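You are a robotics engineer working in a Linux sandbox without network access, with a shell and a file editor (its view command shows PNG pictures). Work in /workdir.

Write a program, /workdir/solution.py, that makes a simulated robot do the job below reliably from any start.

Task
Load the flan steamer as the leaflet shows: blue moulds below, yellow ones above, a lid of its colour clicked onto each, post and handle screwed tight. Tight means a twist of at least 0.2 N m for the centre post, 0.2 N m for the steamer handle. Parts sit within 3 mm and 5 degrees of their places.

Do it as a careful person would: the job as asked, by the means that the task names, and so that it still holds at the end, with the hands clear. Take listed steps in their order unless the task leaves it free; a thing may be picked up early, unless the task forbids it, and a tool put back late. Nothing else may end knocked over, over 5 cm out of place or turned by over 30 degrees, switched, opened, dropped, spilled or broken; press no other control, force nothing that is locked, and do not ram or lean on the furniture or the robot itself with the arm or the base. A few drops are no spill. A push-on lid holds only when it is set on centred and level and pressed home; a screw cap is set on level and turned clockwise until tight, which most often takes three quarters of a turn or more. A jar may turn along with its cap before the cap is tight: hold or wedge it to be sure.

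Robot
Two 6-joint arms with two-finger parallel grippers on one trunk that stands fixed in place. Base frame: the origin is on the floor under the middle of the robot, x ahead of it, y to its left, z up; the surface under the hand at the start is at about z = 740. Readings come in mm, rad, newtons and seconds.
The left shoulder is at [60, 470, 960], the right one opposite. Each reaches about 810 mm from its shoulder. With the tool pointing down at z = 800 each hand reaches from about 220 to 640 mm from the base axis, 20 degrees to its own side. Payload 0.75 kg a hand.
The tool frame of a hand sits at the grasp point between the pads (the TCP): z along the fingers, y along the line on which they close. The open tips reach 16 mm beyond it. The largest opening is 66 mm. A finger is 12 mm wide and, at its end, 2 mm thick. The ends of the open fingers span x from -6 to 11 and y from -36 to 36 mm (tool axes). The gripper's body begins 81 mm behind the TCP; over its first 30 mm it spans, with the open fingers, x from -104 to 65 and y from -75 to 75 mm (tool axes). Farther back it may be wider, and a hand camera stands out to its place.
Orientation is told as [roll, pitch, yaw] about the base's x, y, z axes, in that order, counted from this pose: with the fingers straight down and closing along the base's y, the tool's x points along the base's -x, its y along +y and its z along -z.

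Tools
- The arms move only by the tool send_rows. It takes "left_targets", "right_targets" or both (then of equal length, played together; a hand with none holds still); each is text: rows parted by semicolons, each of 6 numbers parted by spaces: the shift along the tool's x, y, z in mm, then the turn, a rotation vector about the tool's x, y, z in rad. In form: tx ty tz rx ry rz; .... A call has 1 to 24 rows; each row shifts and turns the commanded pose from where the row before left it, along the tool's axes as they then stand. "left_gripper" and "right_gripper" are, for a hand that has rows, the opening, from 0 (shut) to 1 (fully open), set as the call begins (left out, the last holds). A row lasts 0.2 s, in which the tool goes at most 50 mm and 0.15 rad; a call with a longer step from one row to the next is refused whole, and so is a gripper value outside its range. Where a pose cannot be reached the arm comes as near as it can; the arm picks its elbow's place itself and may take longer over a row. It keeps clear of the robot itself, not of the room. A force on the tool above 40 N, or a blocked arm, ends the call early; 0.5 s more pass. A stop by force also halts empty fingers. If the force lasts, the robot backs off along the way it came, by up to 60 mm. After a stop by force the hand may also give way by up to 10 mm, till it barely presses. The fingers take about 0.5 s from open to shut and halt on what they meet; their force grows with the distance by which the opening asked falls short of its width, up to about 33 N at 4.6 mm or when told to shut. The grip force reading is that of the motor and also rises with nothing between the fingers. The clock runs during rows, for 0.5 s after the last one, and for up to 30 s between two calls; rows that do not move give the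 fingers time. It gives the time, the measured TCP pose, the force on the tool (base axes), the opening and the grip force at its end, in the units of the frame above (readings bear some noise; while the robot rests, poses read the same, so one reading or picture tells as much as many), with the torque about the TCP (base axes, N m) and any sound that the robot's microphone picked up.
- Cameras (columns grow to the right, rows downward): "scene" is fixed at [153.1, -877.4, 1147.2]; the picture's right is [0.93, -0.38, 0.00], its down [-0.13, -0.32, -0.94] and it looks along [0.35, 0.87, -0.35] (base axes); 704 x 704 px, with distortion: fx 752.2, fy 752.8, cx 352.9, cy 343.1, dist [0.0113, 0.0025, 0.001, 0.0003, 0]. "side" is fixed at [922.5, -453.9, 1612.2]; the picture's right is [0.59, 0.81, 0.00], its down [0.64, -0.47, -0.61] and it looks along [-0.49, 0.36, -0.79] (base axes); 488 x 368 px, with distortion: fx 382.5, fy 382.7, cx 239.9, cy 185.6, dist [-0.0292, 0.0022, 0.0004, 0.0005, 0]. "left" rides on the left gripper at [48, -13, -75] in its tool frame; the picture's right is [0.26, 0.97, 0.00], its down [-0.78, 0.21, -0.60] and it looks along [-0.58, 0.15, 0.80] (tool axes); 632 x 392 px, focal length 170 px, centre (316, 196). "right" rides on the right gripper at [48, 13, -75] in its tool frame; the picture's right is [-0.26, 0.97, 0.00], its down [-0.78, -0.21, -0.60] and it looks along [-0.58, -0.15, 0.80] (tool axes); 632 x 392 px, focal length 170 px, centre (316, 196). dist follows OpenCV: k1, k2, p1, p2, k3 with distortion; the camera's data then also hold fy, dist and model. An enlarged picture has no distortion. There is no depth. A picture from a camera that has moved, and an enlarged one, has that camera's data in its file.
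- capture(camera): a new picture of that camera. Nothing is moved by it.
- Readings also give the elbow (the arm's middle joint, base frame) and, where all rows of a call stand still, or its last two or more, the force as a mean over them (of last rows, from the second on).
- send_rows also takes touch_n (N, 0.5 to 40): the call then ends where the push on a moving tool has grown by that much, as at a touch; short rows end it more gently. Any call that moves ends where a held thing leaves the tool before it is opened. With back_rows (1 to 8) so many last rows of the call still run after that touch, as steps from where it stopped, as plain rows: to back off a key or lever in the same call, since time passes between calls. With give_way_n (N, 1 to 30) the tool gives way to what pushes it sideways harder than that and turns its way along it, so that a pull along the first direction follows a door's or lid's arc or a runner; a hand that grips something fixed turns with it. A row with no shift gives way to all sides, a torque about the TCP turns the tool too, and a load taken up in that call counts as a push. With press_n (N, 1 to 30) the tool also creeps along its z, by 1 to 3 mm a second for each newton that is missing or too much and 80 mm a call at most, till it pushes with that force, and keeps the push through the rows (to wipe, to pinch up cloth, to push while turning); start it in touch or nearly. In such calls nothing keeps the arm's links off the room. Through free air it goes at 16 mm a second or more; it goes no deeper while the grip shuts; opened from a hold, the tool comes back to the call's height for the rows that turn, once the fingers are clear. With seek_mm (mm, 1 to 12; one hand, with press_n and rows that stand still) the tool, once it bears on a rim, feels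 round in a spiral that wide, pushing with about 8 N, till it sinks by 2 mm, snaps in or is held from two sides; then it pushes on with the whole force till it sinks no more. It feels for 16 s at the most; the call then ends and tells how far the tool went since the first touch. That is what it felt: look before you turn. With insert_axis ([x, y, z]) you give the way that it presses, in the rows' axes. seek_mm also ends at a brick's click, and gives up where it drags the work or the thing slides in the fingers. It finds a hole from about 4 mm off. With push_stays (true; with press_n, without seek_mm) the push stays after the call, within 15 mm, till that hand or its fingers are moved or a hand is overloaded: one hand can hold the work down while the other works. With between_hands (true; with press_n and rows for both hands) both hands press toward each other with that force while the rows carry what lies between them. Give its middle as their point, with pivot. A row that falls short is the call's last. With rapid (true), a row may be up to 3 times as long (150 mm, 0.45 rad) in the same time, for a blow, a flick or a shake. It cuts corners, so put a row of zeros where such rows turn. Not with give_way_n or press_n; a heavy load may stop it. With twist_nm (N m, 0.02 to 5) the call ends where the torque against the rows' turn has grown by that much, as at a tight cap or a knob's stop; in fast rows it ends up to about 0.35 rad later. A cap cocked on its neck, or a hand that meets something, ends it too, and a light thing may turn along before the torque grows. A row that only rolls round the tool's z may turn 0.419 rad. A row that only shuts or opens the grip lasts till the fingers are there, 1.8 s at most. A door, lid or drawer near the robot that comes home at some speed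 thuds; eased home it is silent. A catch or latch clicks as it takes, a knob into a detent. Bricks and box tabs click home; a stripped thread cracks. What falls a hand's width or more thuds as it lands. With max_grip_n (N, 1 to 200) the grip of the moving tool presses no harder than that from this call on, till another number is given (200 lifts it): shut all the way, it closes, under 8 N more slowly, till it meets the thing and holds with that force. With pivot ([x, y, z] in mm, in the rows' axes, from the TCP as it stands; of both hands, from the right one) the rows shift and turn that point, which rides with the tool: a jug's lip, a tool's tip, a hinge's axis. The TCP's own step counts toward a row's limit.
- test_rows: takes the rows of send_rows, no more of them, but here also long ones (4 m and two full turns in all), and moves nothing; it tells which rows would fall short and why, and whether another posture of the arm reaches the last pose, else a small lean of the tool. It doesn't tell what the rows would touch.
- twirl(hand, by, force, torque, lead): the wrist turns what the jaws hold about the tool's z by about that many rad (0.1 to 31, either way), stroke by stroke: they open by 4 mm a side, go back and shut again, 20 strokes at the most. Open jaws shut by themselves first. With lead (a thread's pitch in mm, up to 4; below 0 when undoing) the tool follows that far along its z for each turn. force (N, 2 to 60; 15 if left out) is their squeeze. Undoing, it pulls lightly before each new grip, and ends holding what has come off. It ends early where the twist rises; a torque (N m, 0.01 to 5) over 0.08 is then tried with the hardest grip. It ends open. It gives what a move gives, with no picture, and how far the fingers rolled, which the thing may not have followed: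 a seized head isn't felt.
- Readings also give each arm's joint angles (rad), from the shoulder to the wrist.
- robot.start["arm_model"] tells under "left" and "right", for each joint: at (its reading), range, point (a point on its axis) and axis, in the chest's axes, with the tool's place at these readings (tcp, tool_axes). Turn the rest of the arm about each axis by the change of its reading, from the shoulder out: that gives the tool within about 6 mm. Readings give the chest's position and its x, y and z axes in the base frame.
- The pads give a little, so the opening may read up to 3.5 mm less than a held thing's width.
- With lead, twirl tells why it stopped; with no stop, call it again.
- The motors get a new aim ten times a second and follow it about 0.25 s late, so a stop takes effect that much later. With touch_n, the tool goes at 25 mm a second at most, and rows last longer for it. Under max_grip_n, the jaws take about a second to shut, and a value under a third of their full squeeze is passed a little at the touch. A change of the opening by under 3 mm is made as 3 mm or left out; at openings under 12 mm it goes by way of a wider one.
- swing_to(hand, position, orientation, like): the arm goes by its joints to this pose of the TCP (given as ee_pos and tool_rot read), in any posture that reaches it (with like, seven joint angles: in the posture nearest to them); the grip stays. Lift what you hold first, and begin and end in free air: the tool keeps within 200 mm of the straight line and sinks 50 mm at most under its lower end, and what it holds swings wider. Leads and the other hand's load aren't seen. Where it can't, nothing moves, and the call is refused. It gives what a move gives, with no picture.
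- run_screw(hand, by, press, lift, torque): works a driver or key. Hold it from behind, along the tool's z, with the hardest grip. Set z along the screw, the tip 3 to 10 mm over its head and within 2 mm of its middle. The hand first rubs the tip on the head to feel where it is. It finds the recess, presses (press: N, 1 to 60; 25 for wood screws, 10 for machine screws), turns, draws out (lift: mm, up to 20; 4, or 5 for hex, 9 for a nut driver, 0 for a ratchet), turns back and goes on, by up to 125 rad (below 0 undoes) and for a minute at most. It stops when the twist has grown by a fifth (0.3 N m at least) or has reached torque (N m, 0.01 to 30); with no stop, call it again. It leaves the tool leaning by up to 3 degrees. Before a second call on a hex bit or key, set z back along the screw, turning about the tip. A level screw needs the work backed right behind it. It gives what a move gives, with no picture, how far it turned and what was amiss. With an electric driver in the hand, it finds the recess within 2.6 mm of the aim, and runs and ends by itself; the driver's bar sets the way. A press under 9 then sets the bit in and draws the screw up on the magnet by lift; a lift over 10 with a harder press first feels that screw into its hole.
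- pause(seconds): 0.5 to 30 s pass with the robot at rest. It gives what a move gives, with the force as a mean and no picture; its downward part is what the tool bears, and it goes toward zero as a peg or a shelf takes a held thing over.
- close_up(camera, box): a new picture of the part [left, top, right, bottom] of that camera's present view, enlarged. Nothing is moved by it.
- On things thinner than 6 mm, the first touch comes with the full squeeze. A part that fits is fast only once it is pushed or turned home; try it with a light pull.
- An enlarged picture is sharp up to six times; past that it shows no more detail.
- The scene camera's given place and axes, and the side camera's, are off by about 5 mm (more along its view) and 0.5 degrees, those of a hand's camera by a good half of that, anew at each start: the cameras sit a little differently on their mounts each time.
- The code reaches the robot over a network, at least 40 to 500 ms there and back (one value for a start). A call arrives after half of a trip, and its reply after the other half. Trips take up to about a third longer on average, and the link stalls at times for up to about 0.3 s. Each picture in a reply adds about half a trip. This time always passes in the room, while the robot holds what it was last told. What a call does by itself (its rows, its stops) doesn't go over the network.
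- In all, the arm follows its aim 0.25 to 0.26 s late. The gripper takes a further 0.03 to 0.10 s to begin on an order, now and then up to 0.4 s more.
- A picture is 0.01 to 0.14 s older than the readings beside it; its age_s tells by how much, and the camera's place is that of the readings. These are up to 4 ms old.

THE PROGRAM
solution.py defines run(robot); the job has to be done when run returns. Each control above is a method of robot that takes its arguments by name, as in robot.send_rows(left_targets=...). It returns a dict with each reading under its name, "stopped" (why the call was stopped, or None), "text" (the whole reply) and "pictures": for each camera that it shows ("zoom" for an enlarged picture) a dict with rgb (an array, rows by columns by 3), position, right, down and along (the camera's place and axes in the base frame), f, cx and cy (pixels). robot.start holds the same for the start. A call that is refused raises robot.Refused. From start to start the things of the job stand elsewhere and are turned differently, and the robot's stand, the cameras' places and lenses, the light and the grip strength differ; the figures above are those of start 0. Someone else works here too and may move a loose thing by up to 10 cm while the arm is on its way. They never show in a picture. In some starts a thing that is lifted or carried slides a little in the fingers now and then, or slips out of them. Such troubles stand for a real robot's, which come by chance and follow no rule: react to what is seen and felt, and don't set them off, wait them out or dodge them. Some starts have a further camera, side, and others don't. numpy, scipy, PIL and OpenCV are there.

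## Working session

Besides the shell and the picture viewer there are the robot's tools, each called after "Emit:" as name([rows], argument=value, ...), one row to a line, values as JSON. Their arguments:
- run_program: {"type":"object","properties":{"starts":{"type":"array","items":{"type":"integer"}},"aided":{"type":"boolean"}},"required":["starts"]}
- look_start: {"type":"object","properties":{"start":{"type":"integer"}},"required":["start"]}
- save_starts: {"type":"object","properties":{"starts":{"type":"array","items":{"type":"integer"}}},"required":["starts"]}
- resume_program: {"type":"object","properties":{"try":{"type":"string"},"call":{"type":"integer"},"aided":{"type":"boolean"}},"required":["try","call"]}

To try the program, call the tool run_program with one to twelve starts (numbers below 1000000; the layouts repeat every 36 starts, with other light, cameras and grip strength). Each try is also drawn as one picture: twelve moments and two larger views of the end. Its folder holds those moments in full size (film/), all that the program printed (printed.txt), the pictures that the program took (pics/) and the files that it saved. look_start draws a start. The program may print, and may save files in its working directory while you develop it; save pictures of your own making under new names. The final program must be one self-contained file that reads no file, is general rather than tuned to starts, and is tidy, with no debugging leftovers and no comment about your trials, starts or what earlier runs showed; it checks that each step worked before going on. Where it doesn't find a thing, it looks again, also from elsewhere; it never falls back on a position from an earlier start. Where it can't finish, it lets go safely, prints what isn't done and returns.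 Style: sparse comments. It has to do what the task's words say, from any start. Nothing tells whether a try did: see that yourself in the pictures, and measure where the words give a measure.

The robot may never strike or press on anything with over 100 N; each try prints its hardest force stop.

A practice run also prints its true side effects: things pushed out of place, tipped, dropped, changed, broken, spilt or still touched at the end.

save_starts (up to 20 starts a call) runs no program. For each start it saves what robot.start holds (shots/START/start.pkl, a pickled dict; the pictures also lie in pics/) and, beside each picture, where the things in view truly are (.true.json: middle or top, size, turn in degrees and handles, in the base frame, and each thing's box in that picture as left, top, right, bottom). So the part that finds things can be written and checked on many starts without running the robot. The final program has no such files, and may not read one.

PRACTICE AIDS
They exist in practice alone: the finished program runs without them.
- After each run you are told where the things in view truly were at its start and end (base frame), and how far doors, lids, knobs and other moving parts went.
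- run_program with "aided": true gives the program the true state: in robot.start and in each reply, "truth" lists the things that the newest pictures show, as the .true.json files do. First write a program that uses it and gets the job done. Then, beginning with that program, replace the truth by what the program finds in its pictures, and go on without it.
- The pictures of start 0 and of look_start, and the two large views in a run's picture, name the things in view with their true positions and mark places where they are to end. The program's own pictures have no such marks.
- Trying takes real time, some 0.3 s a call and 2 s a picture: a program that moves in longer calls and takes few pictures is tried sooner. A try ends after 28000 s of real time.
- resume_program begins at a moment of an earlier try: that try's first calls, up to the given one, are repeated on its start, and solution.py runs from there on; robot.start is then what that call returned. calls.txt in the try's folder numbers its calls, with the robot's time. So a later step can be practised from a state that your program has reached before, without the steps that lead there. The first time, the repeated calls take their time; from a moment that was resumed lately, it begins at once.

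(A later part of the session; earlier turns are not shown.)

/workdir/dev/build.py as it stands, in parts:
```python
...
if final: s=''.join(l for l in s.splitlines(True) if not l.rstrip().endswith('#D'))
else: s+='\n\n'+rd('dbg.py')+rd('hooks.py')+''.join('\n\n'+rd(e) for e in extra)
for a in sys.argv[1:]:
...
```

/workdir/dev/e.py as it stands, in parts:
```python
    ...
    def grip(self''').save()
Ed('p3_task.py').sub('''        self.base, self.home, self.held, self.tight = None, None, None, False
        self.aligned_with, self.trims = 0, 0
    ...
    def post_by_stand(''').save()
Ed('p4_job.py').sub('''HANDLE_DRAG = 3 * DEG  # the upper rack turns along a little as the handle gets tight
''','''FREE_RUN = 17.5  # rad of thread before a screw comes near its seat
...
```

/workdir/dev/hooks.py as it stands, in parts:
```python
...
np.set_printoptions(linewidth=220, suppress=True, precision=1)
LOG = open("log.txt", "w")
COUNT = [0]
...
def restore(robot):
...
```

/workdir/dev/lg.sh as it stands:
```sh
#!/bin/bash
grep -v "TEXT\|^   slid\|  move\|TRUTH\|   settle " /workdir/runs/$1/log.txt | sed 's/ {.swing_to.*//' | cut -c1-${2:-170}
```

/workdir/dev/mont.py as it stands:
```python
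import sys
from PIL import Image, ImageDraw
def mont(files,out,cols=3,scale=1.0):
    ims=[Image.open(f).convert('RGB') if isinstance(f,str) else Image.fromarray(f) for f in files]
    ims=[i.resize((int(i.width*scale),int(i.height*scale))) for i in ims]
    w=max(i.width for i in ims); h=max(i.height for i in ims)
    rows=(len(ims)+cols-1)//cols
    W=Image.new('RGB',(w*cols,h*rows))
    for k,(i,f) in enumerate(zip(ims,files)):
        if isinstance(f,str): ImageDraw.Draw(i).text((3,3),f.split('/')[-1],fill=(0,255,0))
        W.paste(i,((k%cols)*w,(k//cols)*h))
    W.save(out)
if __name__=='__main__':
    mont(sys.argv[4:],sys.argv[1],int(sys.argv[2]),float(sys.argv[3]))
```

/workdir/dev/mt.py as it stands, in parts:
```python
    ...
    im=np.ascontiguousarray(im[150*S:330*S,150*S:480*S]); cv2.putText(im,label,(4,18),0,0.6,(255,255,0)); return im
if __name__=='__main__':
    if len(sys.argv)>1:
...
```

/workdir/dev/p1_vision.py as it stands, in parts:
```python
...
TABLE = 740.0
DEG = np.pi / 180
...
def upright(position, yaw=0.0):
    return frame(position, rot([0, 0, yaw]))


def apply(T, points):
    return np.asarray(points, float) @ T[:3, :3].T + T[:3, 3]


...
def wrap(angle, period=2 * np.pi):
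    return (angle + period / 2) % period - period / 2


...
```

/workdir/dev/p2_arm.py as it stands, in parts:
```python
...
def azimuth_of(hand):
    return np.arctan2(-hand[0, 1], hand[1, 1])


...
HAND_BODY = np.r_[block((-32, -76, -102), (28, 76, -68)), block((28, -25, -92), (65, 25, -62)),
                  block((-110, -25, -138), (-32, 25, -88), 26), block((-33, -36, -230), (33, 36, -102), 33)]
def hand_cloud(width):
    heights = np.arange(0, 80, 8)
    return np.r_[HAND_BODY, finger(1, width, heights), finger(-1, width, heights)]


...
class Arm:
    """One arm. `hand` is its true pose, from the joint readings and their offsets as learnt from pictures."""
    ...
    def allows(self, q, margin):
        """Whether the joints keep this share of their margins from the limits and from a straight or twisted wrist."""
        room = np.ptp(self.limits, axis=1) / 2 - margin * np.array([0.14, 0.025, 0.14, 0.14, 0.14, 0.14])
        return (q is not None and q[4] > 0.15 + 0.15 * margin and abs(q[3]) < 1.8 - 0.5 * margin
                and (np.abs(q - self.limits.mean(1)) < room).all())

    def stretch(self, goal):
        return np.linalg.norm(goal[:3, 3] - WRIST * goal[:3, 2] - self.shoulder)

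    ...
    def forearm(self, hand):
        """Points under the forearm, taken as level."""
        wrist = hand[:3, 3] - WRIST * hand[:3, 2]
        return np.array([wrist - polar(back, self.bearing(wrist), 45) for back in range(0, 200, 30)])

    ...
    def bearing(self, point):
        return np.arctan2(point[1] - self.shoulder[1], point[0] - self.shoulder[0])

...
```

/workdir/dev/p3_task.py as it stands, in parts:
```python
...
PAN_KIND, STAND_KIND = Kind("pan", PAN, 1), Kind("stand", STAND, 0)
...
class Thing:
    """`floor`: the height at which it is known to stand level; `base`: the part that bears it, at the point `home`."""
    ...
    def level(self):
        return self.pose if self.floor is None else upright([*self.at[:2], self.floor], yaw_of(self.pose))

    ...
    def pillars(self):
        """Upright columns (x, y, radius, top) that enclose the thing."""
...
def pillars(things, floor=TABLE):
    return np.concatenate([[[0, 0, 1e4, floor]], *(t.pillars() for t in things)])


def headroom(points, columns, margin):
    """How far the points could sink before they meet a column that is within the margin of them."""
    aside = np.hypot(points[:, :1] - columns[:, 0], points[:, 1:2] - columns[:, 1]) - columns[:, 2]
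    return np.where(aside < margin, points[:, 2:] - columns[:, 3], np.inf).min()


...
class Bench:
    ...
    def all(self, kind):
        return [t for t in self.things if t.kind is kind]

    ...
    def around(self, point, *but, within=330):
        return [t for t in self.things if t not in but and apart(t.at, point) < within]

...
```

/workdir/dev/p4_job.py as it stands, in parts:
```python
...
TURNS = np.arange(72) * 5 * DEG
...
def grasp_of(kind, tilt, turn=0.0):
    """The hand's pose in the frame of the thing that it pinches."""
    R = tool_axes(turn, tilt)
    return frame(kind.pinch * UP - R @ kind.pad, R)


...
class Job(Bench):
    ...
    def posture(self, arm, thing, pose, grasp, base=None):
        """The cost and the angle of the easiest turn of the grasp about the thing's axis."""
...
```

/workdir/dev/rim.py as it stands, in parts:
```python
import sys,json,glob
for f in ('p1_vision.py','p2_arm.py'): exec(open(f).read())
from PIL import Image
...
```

View /workdir/dev/m.png

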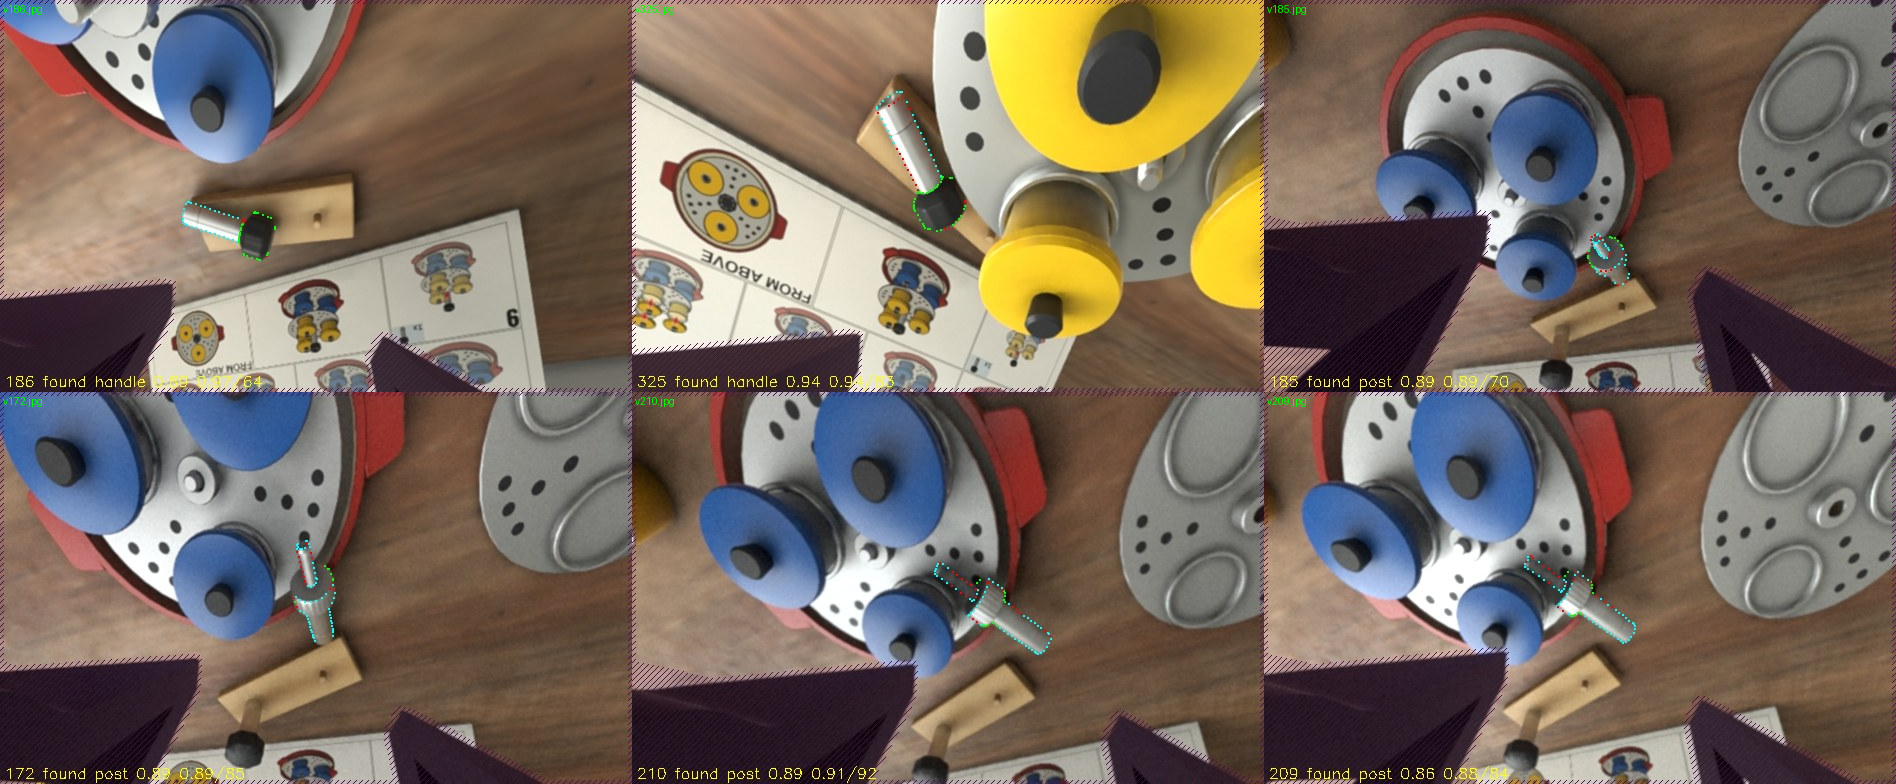

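```bash
cd /workdir/dev; cat > why.py <<'EOF'
import sys,pickle,base64,zlib,collections
for f in ('p1_vision.py','p2_arm.py','p3_task.py','p4_job.py'): exec(open(f).read())
src=open('hooks.py').read().replace('LOG = open("log.txt", "w")','LOG=sys.stdout')
exec(src); log=record=show=mark=lambda *a,**k:None
def load(path):
    global STATE
    STATE=base64.b64encode(zlib.compress(open(path,'rb').read()))
    class Rb:
        start={}; Refused=KeyError
        def pause(s,**k): return {}
    take=Arm.take; Arm.take=lambda s,r:None
    job=restore(Rb()); Arm.take=take
    return job
def why(job,thing,tilts):
    pose=thing.level()
    for arm in job.arms:
        for tilt in tilts:
            c=[]
            for turn in TURNS:
                hand=pose@upright((0,0,0),turn)@grasp_of(thing.kind,tilt*DEG)
                if abs(hand[2,1])>=0.22 or hand[2,2]>=-0.5: continue
                kind,there=thing.kind,Thing(thing.kind,pose); others=job.around(hand[:3,3],thing,within=420)
                fingers=apply(hand,hand_cloud(kind.gape)[len(HAND_BODY):]); body=np.r_[apply(hand,HAND_BODY),arm.forearm(hand)]
                c.append((round(arm.stretch(hand)),round(headroom(body,pillars([*others,there]),6)),round(headroom(fingers,pillars(others),2)),int(arm.allows(arm.posture(hand),1)),int((body@[1,0,-0.4]+0.4*TABLE<max(pose[0,3]+20,650)).all()),round(wrap(azimuth_of(hand)-arm.bearing(thing.at))/DEG),round(np.degrees(np.arccos(-hand[2,2])))))
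            if c: print(arm.name,tilt,'(stretch,body,fingers,joints,room,az,off-vertical)',*c[::2][:4])
if __name__=='__main__':
    job=load(sys.argv[1]); t=[t for t in job.things if t.base is None and t.floor is None and t.kind is not STAND_KIND][0]
    print(t.kind.name,t.at,t.pose[:3,2]*100); why(job,t,[30,45,60,75,90,105,120,135,-30,-45,-60,-75,-90,-105,-120])
EOF
for s in 87/state406 82/state405 88/state442; do python why.py ../runs/027_start$s.pkl; done
```

```text
handle [552.  -15.2 760.6] [59.7 79.1 13.6]
left 30 (stretch,body,fingers,joints,room,az,off-vertical) (682, -4, 2, 0, 0, 96, 53) (699, -1, 8, 0, 0, 97, 52) (717, -3, 4, 0, 0, 99, 53)
left 45 (stretch,body,fingers,joints,room,az,off-vertical) (665, 33, 13, 0, 0, 96, 38) (690, 37, 13, 0, 0, 97, 37) (715, 34, 8, 0, 0, 99, 38)
left 60 (stretch,body,fingers,joints,room,az,off-vertical) (653, 55, 14, 0, 0, 96, 24) (684, 55, 9, 0, 0, 97, 22) (715, 54, 5, 0, 0, 99, 24)
left 75 (stretch,body,fingers,joints,room,az,off-vertical) (647, 20, 11, 0, 1, 96, 13) (682, 36, 7, 0, 1, 97, 7) (716, 54, 2, 0, 1, 99, 11)
left 90 (stretch,body,fingers,joints,room,az,off-vertical) (648, 10, 13, 0, 1, 96, 13) (684, 29, 12, 0, 1, 97, 8) (720, 56, 0, 0, 1, 99, 12)
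left 105 (stretch,body,fingers,joints,room,az,off-vertical) (656, 3, 11, 0, 1, 96, 25) (690, 17, 10, 0, 1, 97, 23) (724, 36, 5, 0, 1, 99, 24)
left 120 (stretch,body,fingers,joints,room,az,off-vertical) (670, -4, 11, 0, 1, 96, 39) (700, 10, 13, 0, 1, 97, 38) (730, 28, 8, 0, 1, 99, 39)
left 135 (stretch,body,fingers,joints,room,az,off-vertical) (688, -8, 4, 0, 1, 96, 54) (712, 6, 10, 0, 1, 97, 53) (737, 15, 5, 0, 1, 99, 53)
left -30 (stretch,body,fingers,joints,room,az,off-vertical) (682, 15, 1, 0, 0, -84, 53) (699, 19, 6, 0, 0, -83, 52) (717, 16, 6, 0, 0, -81, 53)
left -45 (stretch,body,fingers,joints,room,az,off-vertical) (665, 39, 6, 0, 1, -84, 38) (690, 44, 8, 0, 0, -83, 37) (715, 40, 4, 0, 0, -81, 38)
left -60 (stretch,body,fingers,joints,room,az,off-vertical) (653, 26, 10, 0, 1, -84, 24) (684, 53, 16, 0, 1, -83, 22) (715, 56, 12, 0, 0, -81, 24)
left -75 (stretch,body,fingers,joints,room,az,off-vertical) (647, 21, 13, 0, 1, -84, 13) (682, 35, 18, 0, 1, -83, 7) (716, 54, 14, 0, 1, -81, 11)
left -90 (stretch,body,fingers,joints,room,az,off-vertical) (648, 11, 14, 0, 1, -84, 13) (684, 29, 19, 0, 1, -83, 8) (720, 56, 15, 0, 1, -81, 12)
left -105 (stretch,body,fingers,joints,room,az,off-vertical) (656, 1, 4, 0, 1, -84, 25) (690, 15, 9, 0, 1, -83, 23) (724, 36, 15, 0, 1, -81, 24)
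left -120 (stretch,body,fingers,joints,room,az,off-vertical) (670, -6, 7, 0, 1, -84, 39) (700, 10, 12, 0, 1, -83, 38) (730, 32, 11, 0, 1, -81, 39)
right 30 (stretch,body,fingers,joints,room,az,off-vertical) (902, -4, 2, 0, 0, 10, 53) (904, -1, 8, 0, 0, 12, 52) (907, -3, 4, 0, 0, 13, 53)
right 45 (stretch,body,fingers,joints,room,az,off-vertical) (861, 33, 13, 0, 0, 10, 38) (864, 37, 13, 0, 0, 12, 37) (869, 34, 8, 0, 0, 13, 38)
right 60 (stretch,body,fingers,joints,room,az,off-vertical) (814, 55, 14, 0, 0, 10, 24) (818, 55, 9, 0, 0, 12, 22) (824, 54, 5, 0, 0, 13, 24)
right 75 (stretch,body,fingers,joints,room,az,off-vertical) (762, 20, 11, 0, 1, 10, 13) (766, 36, 7, 0, 1, 12, 7) (773, 54, 2, 0, 1, 13, 11)
right 90 (stretch,body,fingers,joints,room,az,off-vertical) (708, 10, 13, 0, 1, 10, 13) (713, 29, 12, 0, 1, 12, 8) (721, 56, 0, 0, 1, 13, 12)
right 105 (stretch,body,fingers,joints,room,az,off-vertical) (657, 3, 11, 0, 1, 10, 25) (662, 17, 10, 0, 1, 12, 23) (671, 43, 5, 0, 1, 13, 24)
right 120 (stretch,body,fingers,joints,room,az,off-vertical) (612, -4, 11, 0, 1, 10, 39) (618, 10, 13, 0, 1, 12, 38) (626, 28, 8, 0, 1, 13, 39)
right 135 (stretch,body,fingers,joints,room,az,off-vertical) (580, -8, 4, 0, 1, 10, 54) (584, 6, 10, 0, 1, 12, 53) (591, 15, 5, 0, 1, 13, 53)
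right -30 (stretch,body,fingers,joints,room,az,off-vertical) (902, 15, 1, 0, 0, -170, 53) (904, 19, 6, 0, 0, -168, 52) (907, 16, 6, 0, 0, -167, 53)
right -45 (stretch,body,fingers,joints,room,az,off-vertical) (861, 39, 6, 0, 1, -170, 38) (864, 44, 8, 0, 0, -168, 37) (869, 40, 4, 0, 0, -167, 38)
right -60 (stretch,body,fingers,joints,room,az,off-vertical) (814, 26, 10, 0, 1, -170, 24) (818, 53, 16, 0, 1, -168, 22) (824, 56, 12, 0, 0, -167, 24)
right -75 (stretch,body,fingers,joints,room,az,off-vertical) (762, 21, 13, 0, 1, -170, 13) (766, 35, 18, 0, 1, -168, 7) (773, 54, 14, 0, 1, -167, 11)
right -90 (stretch,body,fingers,joints,room,az,off-vertical) (708, 11, 14, 0, 1, -170, 13) (713, 29, 19, 0, 1, -168, 8) (721, 56, 15, 0, 1, -167, 12)
right -105 (stretch,body,fingers,joints,room,az,off-vertical) (657, 1, 4, 0, 1, -170, 25) (662, 15, 9, 0, 1, -168, 23) (671, 54, 15, 0, 1, -167, 24)
right -120 (stretch,body,fingers,joints,room,az,off-vertical) (612, -6, 7, 0, 1, -170, 39) (618, 10, 12, 0, 1, -168, 38) (626, 32, 11, 0, 1, -167, 39)
post [556.8 213.5 747.6] [-85.2   6.1  51.9]
left 30 (stretch,body,fingers,joints,room,az,off-vertical) (435, 7, -43, 1, 1, -163, 30) (427, 9, -39, 1, 1, -158, 29) (417, 9, -30, 1, 1, -152, 29)
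left 45 (stretch,body,fingers,joints,room,az,off-vertical) (482, 17, -44, 1, 1, -163, 16) (471, 25, -40, 1, 1, -158, 14) (459, 26, -36, 1, 1, -152, 15)
left 60 (stretch,body,fingers,joints,room,az,off-vertical) (531, 20, -43, 1, 1, -163, 10) (519, 28, -40, 1, 1, -158, 2) (505, 34, -36, 1, 1, -152, 7)
left 75 (stretch,body,fingers,joints,room,az,off-vertical) (580, 26, -43, 1, 1, -163, 19) (567, 33, -39, 1, 1, -158, 16) (553, 44, -35, 1, 1, -152, 18)
left 90 (stretch,body,fingers,joints,room,az,off-vertical) (625, 34, -46, 0, 1, -163, 33) (613, 35, -43, 0, 1, -158, 31) (599, 35, -39, 0, 1, -152, 32)
left 105 (stretch,body,fingers,joints,room,az,off-vertical) (664, 10, -46, 0, 1, -163, 48) (653, 8, -43, 0, 1, -158, 46) (641, 10, -39, 0, 1, -152, 47)
left -30 (stretch,body,fingers,joints,room,az,off-vertical) (431, -18, -44, 1, 1, 20, 29) (422, -16, -41, 1, 1, 25, 29) (412, -17, -37, 0, 1, 30, 30)
left -45 (stretch,body,fingers,joints,room,az,off-vertical) (477, 19, -43, 1, 1, 20, 15) (465, 21, -40, 1, 1, 25, 14) (452, 19, -36, 1, 1, 30, 17)
left -60 (stretch,body,fingers,joints,room,az,off-vertical) (525, 24, -42, 1, 1, 20, 6) (512, 31, -38, 1, 1, 25, 3) (498, 40, -34, 1, 1, 30, 12)
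left -75 (stretch,body,fingers,joints,room,az,off-vertical) (574, 29, -42, 1, 1, 20, 17) (561, 45, -38, 1, 1, 25, 17) (546, 54, -34, 1, 1, 30, 20)
left -90 (stretch,body,fingers,joints,room,az,off-vertical) (619, 41, -41, 0, 1, 20, 32) (606, 51, -37, 0, 1, 25, 31) (592, 55, -33, 1, 1, 30, 34)
left -105 (stretch,body,fingers,joints,room,az,off-vertical) (659, -1, -40, 0, 0, 20, 47) (647, 3, -36, 0, 0, 25, 46) (634, 18, -32, 0, 0, 30, 48)
right 30 (stretch,body,fingers,joints,room,az,off-vertical) (765, 7, -43, 0, 1, 117, 30) (782, 9, -39, 0, 1, 122, 29) (798, 9, -30, 0, 1, 128, 29)
right 45 (stretch,body,fingers,joints,room,az,off-vertical) (780, 17, -44, 0, 1, 117, 16) (803, 25, -40, 0, 1, 122, 14) (825, 26, -36, 0, 1, 128, 15)
right 60 (stretch,body,fingers,joints,room,az,off-vertical) (801, 20, -43, 0, 1, 117, 10) (828, 28, -40, 0, 1, 122, 2) (855, 34, -36, 0, 1, 128, 7)
right 75 (stretch,body,fingers,joints,room,az,off-vertical) (826, 26, -43, 0, 1, 117, 19) (856, 33, -39, 0, 1, 122, 16) (884, 44, -35, 0, 1, 128, 18)
right 90 (stretch,body,fingers,joints,room,az,off-vertical) (854, 34, -46, 0, 1, 117, 33) (884, 35, -43, 0, 1, 122, 31) (912, 35, -39, 0, 1, 128, 32)
right 105 (stretch,body,fingers,joints,room,az,off-vertical) (883, 10, -46, 0, 1, 117, 48) (911, 8, -43, 0, 1, 122, 46) (937, 10, -39, 0, 1, 128, 47)
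right -30 (stretch,body,fingers,joints,room,az,off-vertical) (774, -18, -44, 0, 1, -60, 29) (790, -16, -41, 0, 1, -55, 29) (806, -17, -37, 0, 1, -50, 30)
right -45 (stretch,body,fingers,joints,room,az,off-vertical) (792, 19, -43, 0, 1, -60, 15) (814, 21, -40, 0, 1, -55, 14) (836, 19, -36, 0, 1, -50, 17)
right -60 (stretch,body,fingers,joints,room,az,off-vertical) (815, 24, -42, 0, 1, -60, 6) (842, 31, -38, 0, 1, -55, 3) (867, 40, -34, 0, 1, -50, 12)
right -75 (stretch,body,fingers,joints,room,az,off-vertical) (841, 29, -42, 0, 1, -60, 17) (870, 45, -38, 0, 1, -55, 17) (898, 54, -34, 0, 1, -50, 20)
right -90 (stretch,body,fingers,joints,room,az,off-vertical) (869, 41, -41, 0, 1, -60, 32) (898, 51, -37, 0, 1, -55, 31) (926, 55, -33, 0, 1, -50, 34)
right -105 (stretch,body,fingers,joints,room,az,off-vertical) (897, -1, -40, 0, 0, -60, 47) (924, 3, -36, 0, 0, -55, 46) (950, 18, -32, 0, 0, -50, 48)
post [553.5 163.1 759.7] [-86.8 -47.9  13.1]
left 30 (stretch,body,fingers,joints,room,az,off-vertical) (531, -74, -59, 1, 1, -120, 53) (513, -70, -52, 1, 1, -119, 52) (496, -65, -43, 1, 1, -118, 53)
left 45 (stretch,body,fingers,joints,room,az,off-vertical) (540, -37, -50, 1, 1, -120, 38) (515, -32, -41, 1, 1, -119, 37) (490, -28, -35, 1, 1, -118, 39)
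left 60 (stretch,body,fingers,joints,room,az,off-vertical) (554, 0, -45, 1, 1, -120, 24) (525, 5, -40, 1, 1, -119, 22) (495, 3, -32, 1, 1, -118, 25)
left 75 (stretch,body,fingers,joints,room,az,off-vertical) (573, 8, -47, 1, 1, -120, 12) (541, 14, -39, 1, 1, -119, 8) (509, 20, -34, 1, 1, -118, 13)
left 90 (stretch,body,fingers,joints,room,az,off-vertical) (595, 16, -46, 1, 1, -120, 12) (563, 22, -41, 1, 1, -119, 8) (531, 32, -33, 1, 1, -118, 13)
left 105 (stretch,body,fingers,joints,room,az,off-vertical) (618, 33, -50, 0, 1, -120, 24) (588, 41, -46, 1, 1, -119, 23) (558, 45, -41, 1, 1, -118, 25)
left 120 (stretch,body,fingers,joints,room,az,off-vertical) (640, 29, -51, 0, 1, -120, 39) (614, 28, -47, 0, 1, -119, 38) (589, 35, -42, 1, 1, -118, 39)
left 135 (stretch,body,fingers,joints,room,az,off-vertical) (660, 13, -49, 0, 0, -120, 53) (640, 17, -45, 0, 1, -119, 53) (620, 13, -40, 0, 1, -118, 53)
left -30 (stretch,body,fingers,joints,room,az,off-vertical) (531, -62, -61, 1, 1, 60, 53) (513, -67, -54, 1, 1, 61, 52) (496, -61, -47, 1, 1, 62, 53)
left -45 (stretch,body,fingers,joints,room,az,off-vertical) (540, -38, -54, 1, 1, 60, 38) (515, -42, -47, 1, 1, 61, 37) (490, -47, -43, 1, 1, 62, 39)
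left -60 (stretch,body,fingers,joints,room,az,off-vertical) (554, -15, -50, 1, 1, 60, 24) (525, -19, -45, 1, 1, 61, 22) (495, -23, -41, 1, 1, 62, 25)
left -75 (stretch,body,fingers,joints,room,az,off-vertical) (573, 3, -55, 1, 1, 60, 12) (541, 2, -51, 1, 1, 61, 8) (509, -3, -46, 1, 1, 62, 13)
left -90 (stretch,body,fingers,joints,room,az,off-vertical) (595, 12, -53, 1, 1, 60, 12) (563, 31, -48, 1, 1, 61, 8) (531, 30, -44, 1, 1, 62, 13)
left -105 (stretch,body,fingers,joints,room,az,off-vertical) (618, 22, -50, 0, 1, 60, 24) (588, 39, -46, 1, 1, 61, 23) (558, 46, -41, 1, 1, 62, 25)
left -120 (stretch,body,fingers,joints,room,az,off-vertical) (640, 26, -50, 0, 1, 60, 39) (614, 35, -45, 0, 1, 61, 38) (589, 30, -41, 1, 1, 62, 39)
right 30 (stretch,body,fingers,joints,room,az,off-vertical) (603, -74, -59, 0, 1, 154, 53) (613, -70, -52, 0, 1, 156, 52) (623, -65, -43, 0, 1, 157, 53)
right 45 (stretch,body,fingers,joints,room,az,off-vertical) (629, -37, -50, 0, 1, 154, 38) (642, -32, -41, 0, 1, 156, 37) (656, -28, -35, 0, 1, 157, 39)
right 60 (stretch,body,fingers,joints,room,az,off-vertical) (667, 0, -45, 0, 1, 154, 24) (682, 5, -40, 0, 1, 156, 22) (698, 3, -32, 0, 1, 157, 25)
right 75 (stretch,body,fingers,joints,room,az,off-vertical) (712, 8, -47, 0, 1, 154, 12) (728, 14, -39, 0, 1, 156, 8) (744, 20, -34, 0, 1, 157, 13)
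right 90 (stretch,body,fingers,joints,room,az,off-vertical) (761, 16, -46, 0, 1, 154, 12) (776, 22, -41, 0, 1, 156, 8) (792, 32, -33, 0, 1, 157, 13)
right 105 (stretch,body,fingers,joints,room,az,off-vertical) (809, 33, -50, 0, 1, 154, 24) (823, 41, -46, 0, 1, 156, 23) (837, 45, -41, 0, 1, 157, 25)
right 120 (stretch,body,fingers,joints,room,az,off-vertical) (854, 29, -51, 0, 1, 154, 39) (866, 28, -47, 0, 1, 156, 38) (878, 35, -42, 0, 1, 157, 39)
right 135 (stretch,body,fingers,joints,room,az,off-vertical) (894, 13, -49, 0, 0, 154, 53) (903, 17, -45, 0, 1, 156, 53) (912, 13, -40, 0, 1, 157, 53)
right -30 (stretch,body,fingers,joints,room,az,off-vertical) (603, -62, -61, 0, 1, -26, 53) (613, -67, -54, 0, 1, -24, 52) (623, -61, -47, 0, 1, -23, 53)
right -45 (stretch,body,fingers,joints,room,az,off-vertical) (629, -38, -54, 0, 1, -26, 38) (642, -42, -47, 0, 1, -24, 37) (656, -47, -43, 0, 1, -23, 39)
right -60 (stretch,body,fingers,joints,room,az,off-vertical) (667, -15, -50, 0, 1, -26, 24) (682, -19, -45, 0, 1, -24, 22) (698, -23, -41, 0, 1, -23, 25)
right -75 (stretch,body,fingers,joints,room,az,off-vertical) (712, 3, -55, 0, 1, -26, 12) (728, 2, -51, 0, 1, -24, 8) (744, -3, -46, 0, 1, -23, 13)
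right -90 (stretch,body,fingers,joints,room,az,off-vertical) (761, 12, -53, 0, 1, -26, 12) (776, 31, -48, 0, 1, -24, 8) (792, 30, -44, 0, 1, -23, 13)
right -105 (stretch,body,fingers,joints,room,az,off-vertical) (809, 22, -50, 0, 1, -26, 24) (823, 39, -46, 0, 1, -24, 23) (837, 46, -41, 0, 1, -23, 25)
right -120 (stretch,body,fingers,joints,room,az,off-vertical) (854, 26, -50, 0, 1, -26, 39) (866, 35, -45, 0, 1, -24, 38) (878, 30, -41, 0, 1, -23, 39)
```

```bash
cd /workdir/dev; ./lg.sh 027_start74 150 | grep -B12 -A8 "TROUBLE the blue lid can" | head -40; echo; ./lg.sh 027_start88 150 | grep -B25 -A10 "TROUBLE the blue lid can" | head -60; echo;  grep -v "TRUTH\|   settle" ../runs/027_start82/log.txt | sed 's/ {.swing_to.*//' | cut -c1-190 | grep -B10 -A22 "TROUBLE the left hand can"
```

```text
   press 21 [-3.5 -6.2 -4.1] [0.7, 2.9, 24.1] True
MARK setting a blue lid in its place call 292 t 473.5
RELAY blue lid [ 312.2 -397.3  737.5] right [300.   13.9 740. ] lean 0.0  tilt 5.0
  v127 sight blue lid | [ 313.5 -395.8  739.6] lean 0.8 yaw 0.6 sh 0.97 n 153
  v128 sight blue lid | [ 313.4 -395.7  739.5] lean 0.7 yaw 0.6 sh 0.90 n 184
gripped blue lid 14.5 31.4
  v129 held blue lid | [ 312.5 -393.8  762.8] lean 2.3 yaw 0.6 sh 0.88 n 121
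  v130 held blue lid | [299.9  14.7 797.3] lean 0.5 yaw 64.8 sh 0.98 n 125
   touch 7 9.24 [-0.7, -0.4, 2.7]
   touch 1 1.92 [0.0, 0.3, 2.8]
   touch -4 1.88 [-2.7, -7.2, 6.0]
MARK setting a blue lid in its place call 309 t 503.6
TROUBLE the blue lid can't be taken where it lies
MARK setting a blue lid in its place call 312 t 538.2
MOUNT blue lid [300.8  16.7 741.9] left tilt 15.0 [ 0.   0.  40.3]
  v131 sight blue lid | [299.9  16.2 739.3] lean 0.4 yaw 64.8 sh 0.92 n 146
  v132 sight blue lid | [300.6  16.8 739.8] lean 0.3 yaw 65.0 sh 0.93 n 198
gripped blue lid 15.2 30.6
  v133 held blue lid | [302.1  15.  763.4] lean 0.7 yaw 65.3 sh 0.96 n 134
  v134 held blue lid | [497.8  84.4 825.4] lean 0.4 yaw 84.7 sh 0.97 n 119
  v135 family rack | [442.6  83.3 759.5] lean 0.5 yaw 2.4 sh 0.70 n 307

gripped blue lid 14.8 31.3
  v132 held blue lid | [ 294.6 -155.8  761. ] lean 0.3 yaw 30.7 sh 0.90 n 135
  v133 held blue lid | [493.6  84.2 820.6] lean 1.1 yaw 57.5 sh 0.96 n 119
  v134 family rack | [440.2  79.8 757. ] lean 0.1 yaw 3.3 sh 0.70 n 269
  v135 settled | [440.4  79.9 757.2] lean 0.1 yaw 3.1 sh 0.72 n 266
   off [ 1.3  0.4 20.  -1.   0.7]
  v136 held blue lid | [495.   81.3 811. ] lean 0.4 yaw 57.1 sh 0.93 n 127
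  v137 family rack | [440.  80. 757.] lean 0.1 yaw 3.1 sh 0.71 n 280
  v138 settled | [440.2  80.1 757. ] lean 0.2 yaw 2.8 sh 0.71 n 285
   off [ 3.  -2.5 10.9  0.5 -0.2]
  v139 held blue lid | [493.6  83.3 807.2] lean 0.9 yaw 57.2 sh 0.94 n 127
  v140 family rack | [440.2  82.4 758.9] lean 0.1 yaw 2.5 sh 0.77 n 266
  v141 settled | [440.2  82.4 758.9] lean 0.3 yaw 2.4 sh 0.76 n 239
   off [ 1.9 -1.5  5.   1.2  0.2]
  v142 held blue lid | [491.5  84.4 806.6] lean 0.2 yaw 56.6 sh 0.92 n 102
  v143 family rack | [440.5  81.8 759.7] lean 0.1 yaw 2.5 sh 0.83 n 224
   off [-0.6  0.1  3.6  0.3 -0. ]
   down 0 [-0.1 -0.6 -0.9] [-0.3, 0.1, 3.7]
  v144 held blue lid | [491.9  83.8 802. ] lean 0.1 yaw 56.4 sh 0.93 n 105
  v145 family rack | [440.1  82.9 758.5] lean 0.2 yaw 2.4 sh 0.83 n 225
   off [ 0.1 -1.4  0.3  0.1 -0. ]
   press 8 [ 0.   1.  -0.4] [3.8, -2.1, 9.9] False
   press 15 [-1.5  3.4 -0.8] [6.3, -6.1, 16.0] False
   press 21 [-3.2  5.2 -2.1] [9.9, -9.3, 21.7] True
MARK setting a blue lid in its place call 357 t 452.5
TROUBLE the blue lid can't be taken where it lies
MARK setting a blue lid in its place call 360 t 485.9
MOUNT blue lid [477.2 503.9 739. ] left tilt 15.0 [ 0.   0.  40.3]
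  v146 sight blue lid | [469.5 509.5 741.1] lean 0.7 yaw -0.4 sh 0.88 n 150
  v147 sight blue lid | [470.  509.5 741.5] lean 0.2 yaw -0.5 sh 0.98 n 189
  v148 sight blue lid | [469.6 509.4 740.9] lean 0.3 yaw -0.6 sh 0.98 n 200
gripped blue lid 14.8 31.2
  v149 held blue lid | [471.2 511.5 764.2] lean 0.4 yaw -0.4 sh 0.99 n 129
  v150 held blue lid | [411.8 124.1 824.2] lean 0.9 yaw -48.0 sh 0.89 n 94
  v151 family rack | [439.6  82.6 758.6] lean 0.3 yaw 4.1 sh 0.78 n 253
   off [ 2.2  0.1 22.1 -1.  -0.7]

  move l 14 [-0.8 -2.2  0.3] dq [ 4.  2. -6.  2.  7. -4.] by [ 907.  684. -206.  258. -876. -516.] F [-4.4, 2.5, 1.4]
  v033 family pan | [429.6 169.  740.2] lean 0.7 yaw 1.8 sh 0.90 n 310
  move l 2 [0.9 1.1 0.5] dq [ -0.  -2.   1. -14.  -2.  17.] by [  -2.   84.   32.   73. -110.  -72.] F [0.6, -0.8, 2.7]
  v034 family pan | [431.3 169.5 740.7] lean 0.2 yaw 0.8 sh 0.91 n 275
  move l 9 [-3.9  2.3 -8.1] dq [ 3.  1. 21. -1. -7.  0.] by [  363.   662. -1245.  -339.   546.   627.] F [-7.2, 12.1, 1.1]
  v035 sight rack | [433.9 -97.8 739.1] lean 0.5 yaw -30.8 sh 0.96 n 194
  move l 2 [-2.5  1.7 -3.1] dq [ 1. -6. 19.  2. -5.  3.] by [  -2.   99. -118.   15.   11.  -20.] F [-8.3, 10.7, 2.3]
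  v036 sight rack | [433.8 -97.8 738.6] lean 0.5 yaw -30.9 sh 0.91 n 205
  move l 1 [-1.9  0.6 -2. ] dq [ 2. -4. 14.  0. -6.  0.] by [ -2.   4. -14.   0.   0.   0.] F [-3.5, 4.4, 2.2]
  v037 sight rack | [433.8 -98.  738.7] lean 0.4 yaw -30.8 sh 0.91 n 204
TROUBLE the left hand can't reach [433. -97. 761.]
  move l 3 [ 0.5 -0.5 -0.7] dq [  0.   7. -12.  -1.   5.  -2.] by [  0. -58. -35.   0.  93.   0.] F [1.0, -0.1, -3.8]
MARK setting a rack in its place call 114 t 140.2
MOUNT rack [433.8 -98.  738.7] left tilt 30.0 [ 0.  0. 18.]
  move l 12 [ 0.8 -1.7 -0.5] dq [-0.  4. -5.  4. -3. -3.] by [-201. -795. 1388. -565. -561.  970.] F [4.3, -4.6, -2.9]
  v038 family pan | [432.1 168.5 740. ] lean 0.2 yaw 0.6 sh 0.86 n 299
  move l 3 [-0.5  1.6 -1.2] dq [-2.  1.  2.  8.  1. -7.] by [   0.   88.   26. -145.  -90.  159.] F [0.4, -1.5, 1.9]
  v039 family pan | [431.2 169.5 740.2] lean 0.2 yaw 0.5 sh 0.78 n 270
  move l 10 [-1.   2.8 -7.6] dq [-1.  7.  9.  0. -3. -3.] by [  204.   604. -1147.   687.   387. -1111.] F [-5.4, 7.7, 1.2]
  v040 sight rack | [434.1 -97.8 739.4] lean 0.4 yaw -30.8 sh 0.98 n 187
  move l 2 [ 0.2  0.2 -0.3] dq [  0.   7. -16.   0.  17.   0.] by [  0.  47. -12.   0. -43.   0.] F [-6.9, 9.9, 2.2]
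  v041 sight rack | [434.3 -97.7 739.4] lean 0.4 yaw -30.8 sh 0.92 n 186
  move l 2 [0.2 0.2 0.1] dq [ 0. -1.  2. -2. -2.  0.] by [  0.  33.  10.   0. -50.   0.] F [1.4, -0.3, 2.0]
gripped rack 21.1 33.5
  move l 2 [-1.5  0.7 -4.6] dq [ 1.  6.  1.  2.  0. -7.] by [  0. -46.   6.   0.  40.   0.] F [7.2, -10.7, -5.4]
  v042 held rack | [432.3 -96.2 759.5] lean 1.0 yaw -31.7 sh 0.84 n 160
   slid [ 0.9  0.  -0.1  0.7 -0.   0.2] w 21.1
  move l 10 [ 1.1  0.8 -0.8] dq [-4.  3. -3.  7.  1. -5.] by [-214. -685. 1155. -630. -364.  974.] F [4.6, -5.1, -5.8]
  v043 held rack | [432.1 170.3 806.3] lean 0.2 yaw 5.8 sh 0.79 n 169
   slid [ 0.2  0.  -0.1 -0.   0.1 -0.1] w 21.1
  v044 family pan | [431.2 169.5 740. ] lean 0.0 yaw 0.5 sh 0.00 n 0
   off [ 1.   0.8 48.1 -0.   0.2]
  move l 2 [-0.2  0.2 -0.2] dq [ 0.  1. -2.  6.  4. -0.] by [  4.  30.   9. -72. -32.  73.] F [0.7, -1.5, 1.4]
```

```bash
cd /workdir/dev; for r in 74 88; do ./lg.sh 027_start$r 150 | grep -n "found blue lid 0.[5-9]\|found blue lid 1\|TROUBLE\|MOUNT blue lid\|RELAY blue lid\|THING blue lid"; echo; done
```

```text
10:  v008 found blue lid 0.97 | [448.4 558.1 740.6] lean 0.3 yaw -0.1 sh 1.00 n 74
23:  v020 found blue lid 0.99 | [ 311.9 -398.9  736.7] lean 1.3 yaw 0.1 sh 1.00 n 106
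24:  v021 found blue lid 0.96 | [ 752.2 -282.9  739.4] lean 0.0 yaw -0.0 sh 1.00 n 152
34:THING blue lid [447.3 558.1 740.3] yaw -0.0 flan lid [-0.7  1.1  0.7]
41:THING blue lid [ 312.2 -397.3  737.5] yaw 0.6 flan lid [10.1  0.9 -2. ]
42:THING blue lid [ 752.3 -282.9  739.5] yaw -0.0 flan lid [ 5.3 11.1 -0. ]
86:TROUBLE a yellow mould has been moved
95:TROUBLE the blue mould slipped out of the fingers
99:  v052 found blue lid 0.55 | [343.  -86.9 752.6] lean 3.3 yaw -1.0 sh 0.65 n 69
100:  v053 found blue lid 0.59 | [337.2 -85.5 746.2] lean 5.0 yaw 2.5 sh 1.00 n 43
132:TROUBLE the blue mould slipped out of the fingers
184:MOUNT blue lid [ 752.3 -282.9  739.5] right tilt 35.0 [ 0.   0.  40.3]
220:RELAY blue lid [ 312.2 -397.3  737.5] right [300.   13.9 740. ] lean 0.0  tilt 5.0
230:TROUBLE the blue lid can't be taken where it lies
232:MOUNT blue lid [300.8  16.7 741.9] left tilt 15.0 [ 0.   0.  40.3]
263:MOUNT blue lid [447.3 558.1 740.3] left tilt 15.0 [ 0.   0.  40.3]
323:TROUBLE the post slipped out of the fingers
411:TROUBLE the yellow mould is not where it was
419:TROUBLE the yellow mould slipped out of the fingers

13:  v011 found blue lid 0.96 | [477.  504.1 738.8] lean 0.3 yaw -0.4 sh 0.99 n 87
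23:  v020 found blue lid 0.94 | [ 565.8 -289.7  739.5] lean 0.3 yaw -2.7 sh 0.95 n 83
25:  v022 found blue lid 0.92 | [ 363.  -385.4  736.8] lean 1.3 yaw -0.0 sh 0.93 n 105
37:THING blue lid [477.2 503.9 739. ] yaw -0.4 flan lid [ 5.2 -4.2 -0.5]
41:THING blue lid [ 565.9 -289.4  739.4] yaw -2.7 flan lid [10.   8.7 -0.1]
43:THING blue lid [ 362.7 -384.6  737.5] yaw 0.2 flan lid [12.5  0.5 -2.1]
91:TROUBLE the blue mould slipped out of the fingers
98:  v054 found blue lid 0.59 | [360.9 -55.1 749.9] lean 2.2 yaw 2.4 sh 1.00 n 47
176:MOUNT blue lid [ 565.9 -289.4  739.4] right tilt 15.0 [ 0.   0.  40.3]
178:  v104 found blue lid 0.51 | [ 502.2 -305.8  741.1] lean 0.5 yaw 0.0 sh 1.00 n 45
180:TROUBLE the blue lid is not where it was
182:MOUNT blue lid [ 362.7 -384.6  737.5] right tilt 20.0 [ 0.   0.  40.3]
184:  v107 found blue lid 0.90 | [ 477.8 -308.2  740.9] lean 0.4 yaw -0.0 sh 0.96 n 97
185:TROUBLE a blue lid has been moved
187:MOUNT blue lid [ 362.4 -386.8  741.3] right tilt 20.0 [ 0.   0.  40.3]
217:RELAY blue lid [ 477.6 -308.8  740.6] right [ 300.  -164.3  740. ] lean 0.0  tilt 15.0
227:MOUNT blue lid [ 302.7 -161.4  739.6] left tilt 30.0 [ 0.   0.  40.3]
256:TROUBLE the blue lid can't be taken where it lies
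258:MOUNT blue lid [477.2 503.9 739. ] left tilt 15.0 [ 0.   0.  40.3]
331:TROUBLE the post slipped out of the fingers
334:TROUBLE the post can't be taken where it lies
337:TROUBLE the post can't be taken where it lies
346:TROUBLE the post can't be taken where it lies
362:TROUBLE the post can't be taken where it lies
```

```bash
cd /workdir/dev; ./lg.sh 027_start74 150 | sed -n 93,108p;  ./lg.sh 027_start88 150 | sed -n 89,104p; cd ../runs; python ../dev/mont.py ../dev/m.png 3 1.0 027_start74/v052.jpg 027_start74/v053.jpg 027_start74/v054.jpg 027_start88/v053.jpg 027_start88/v054.jpg 027_start88/v055.jpg
```

```text
  v048 held blue mould | [ 354.4 -197.5  762.8] lean 0.5 yaw 3.7 sh 0.92 n 277
DROP blue mould [ 360.8 -169.4  796.8]
TROUBLE the blue mould slipped out of the fingers
  v049 found blue mould 0.10 | [ 374.4 -132.1  739.7] lean 2.0 yaw 0.0 sh 0.13 n 165
  v050 found blue mould -0.08 | [ 342.3 -100.6  738.8] lean 0.9 yaw 0.2 sh 0.12 n 204
  v051 found blue mould 0.07 | [ 381.9 -138.8  740.4] lean 0.1 yaw 0.0 sh 0.07 n 156
  v052 found blue lid 0.55 | [343.  -86.9 752.6] lean 3.3 yaw -1.0 sh 0.65 n 69
  v053 found blue lid 0.59 | [337.2 -85.5 746.2] lean 5.0 yaw 2.5 sh 1.00 n 43
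  v054 found blue mould 0.84 | [ 351.2 -185.4  739. ] lean 0.4 yaw -3.9 sh 0.87 n 163
MARK setting a blue mould in its place call 184 t 308.9
MOUNT blue mould [ 351.2 -185.1  739.1] right tilt 15.0 [-26. -45.   3.]
  v055 sight blue mould | [ 353.5 -185.1  739.8] lean 0.1 yaw -3.8 sh 0.88 n 214
  v056 sight blue mould | [ 353.3 -184.8  739.6] lean 0.0 yaw -3.8 sh 0.92 n 340
gripped blue mould 54.3 31.1
  v057 held blue mould | [ 352.4 -185.3  763.6] lean 0.3 yaw -3.6 sh 0.92 n 275
  v058 held blue mould | [414.   32.4 779.7] lean 1.3 yaw 5.8 sh 0.85 n 175
  v047 held blue mould | [ 366.1 -172.6  765.1] lean 0.3 yaw -0.5 sh 0.91 n 280
DROP blue mould [ 376.7 -112.7  796.4]
TROUBLE the blue mould slipped out of the fingers
  v048 found blue mould 0.04 | [399.4 -42.5 741.3] lean 0.5 yaw 0.1 sh 0.15 n 157
  v049 found blue mould 0.06 | [421.  -34.6 737.2] lean 0.6 yaw 0.1 sh 0.07 n 190
  v050 found blue lid 0.47 | [ 548.3 -300.8  737.9] lean 0.9 yaw -5.4 sh 0.93 n 42
  v051 found blue mould 0.12 | [398.  -39.1 739.6] lean 1.9 yaw 0.1 sh 0.15 n 128
  v052 found blue mould -0.01 | [425.8 -43.9 738.1] lean 0.9 yaw 0.1 sh 0.17 n 153
  v053 found blue mould 0.13 | [390.5 -45.3 755.5] lean 36.4 yaw 6.7 sh 0.13 n 144
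  v054 found blue lid 0.59 | [360.9 -55.1 749.9] lean 2.2 yaw 2.4 sh 1.00 n 47
  v055 found blue mould -0.06 | [377.2 -37.  777.6] lean 45.7 yaw -3.1 sh 0.11 n 181
  v056 found blue mould 0.09 | [404.3 -80.6 786. ] lean 17.7 yaw -1.5 sh 0.19 n 254
  v057 found blue mould 0.77 | [ 381.7 -122.9  742. ] lean 0.2 yaw -1.8 sh 0.86 n 101
MARK setting a blue mould in its place call 201 t 283.6
MOUNT blue mould [ 382.1 -122.8  741.7] left tilt 30.0 [-26. -45.   3.]
  v058 sight blue mould | [ 380.7 -118.7  737.9] lean 0.5 yaw -2.0 sh 0.91 n 197
```

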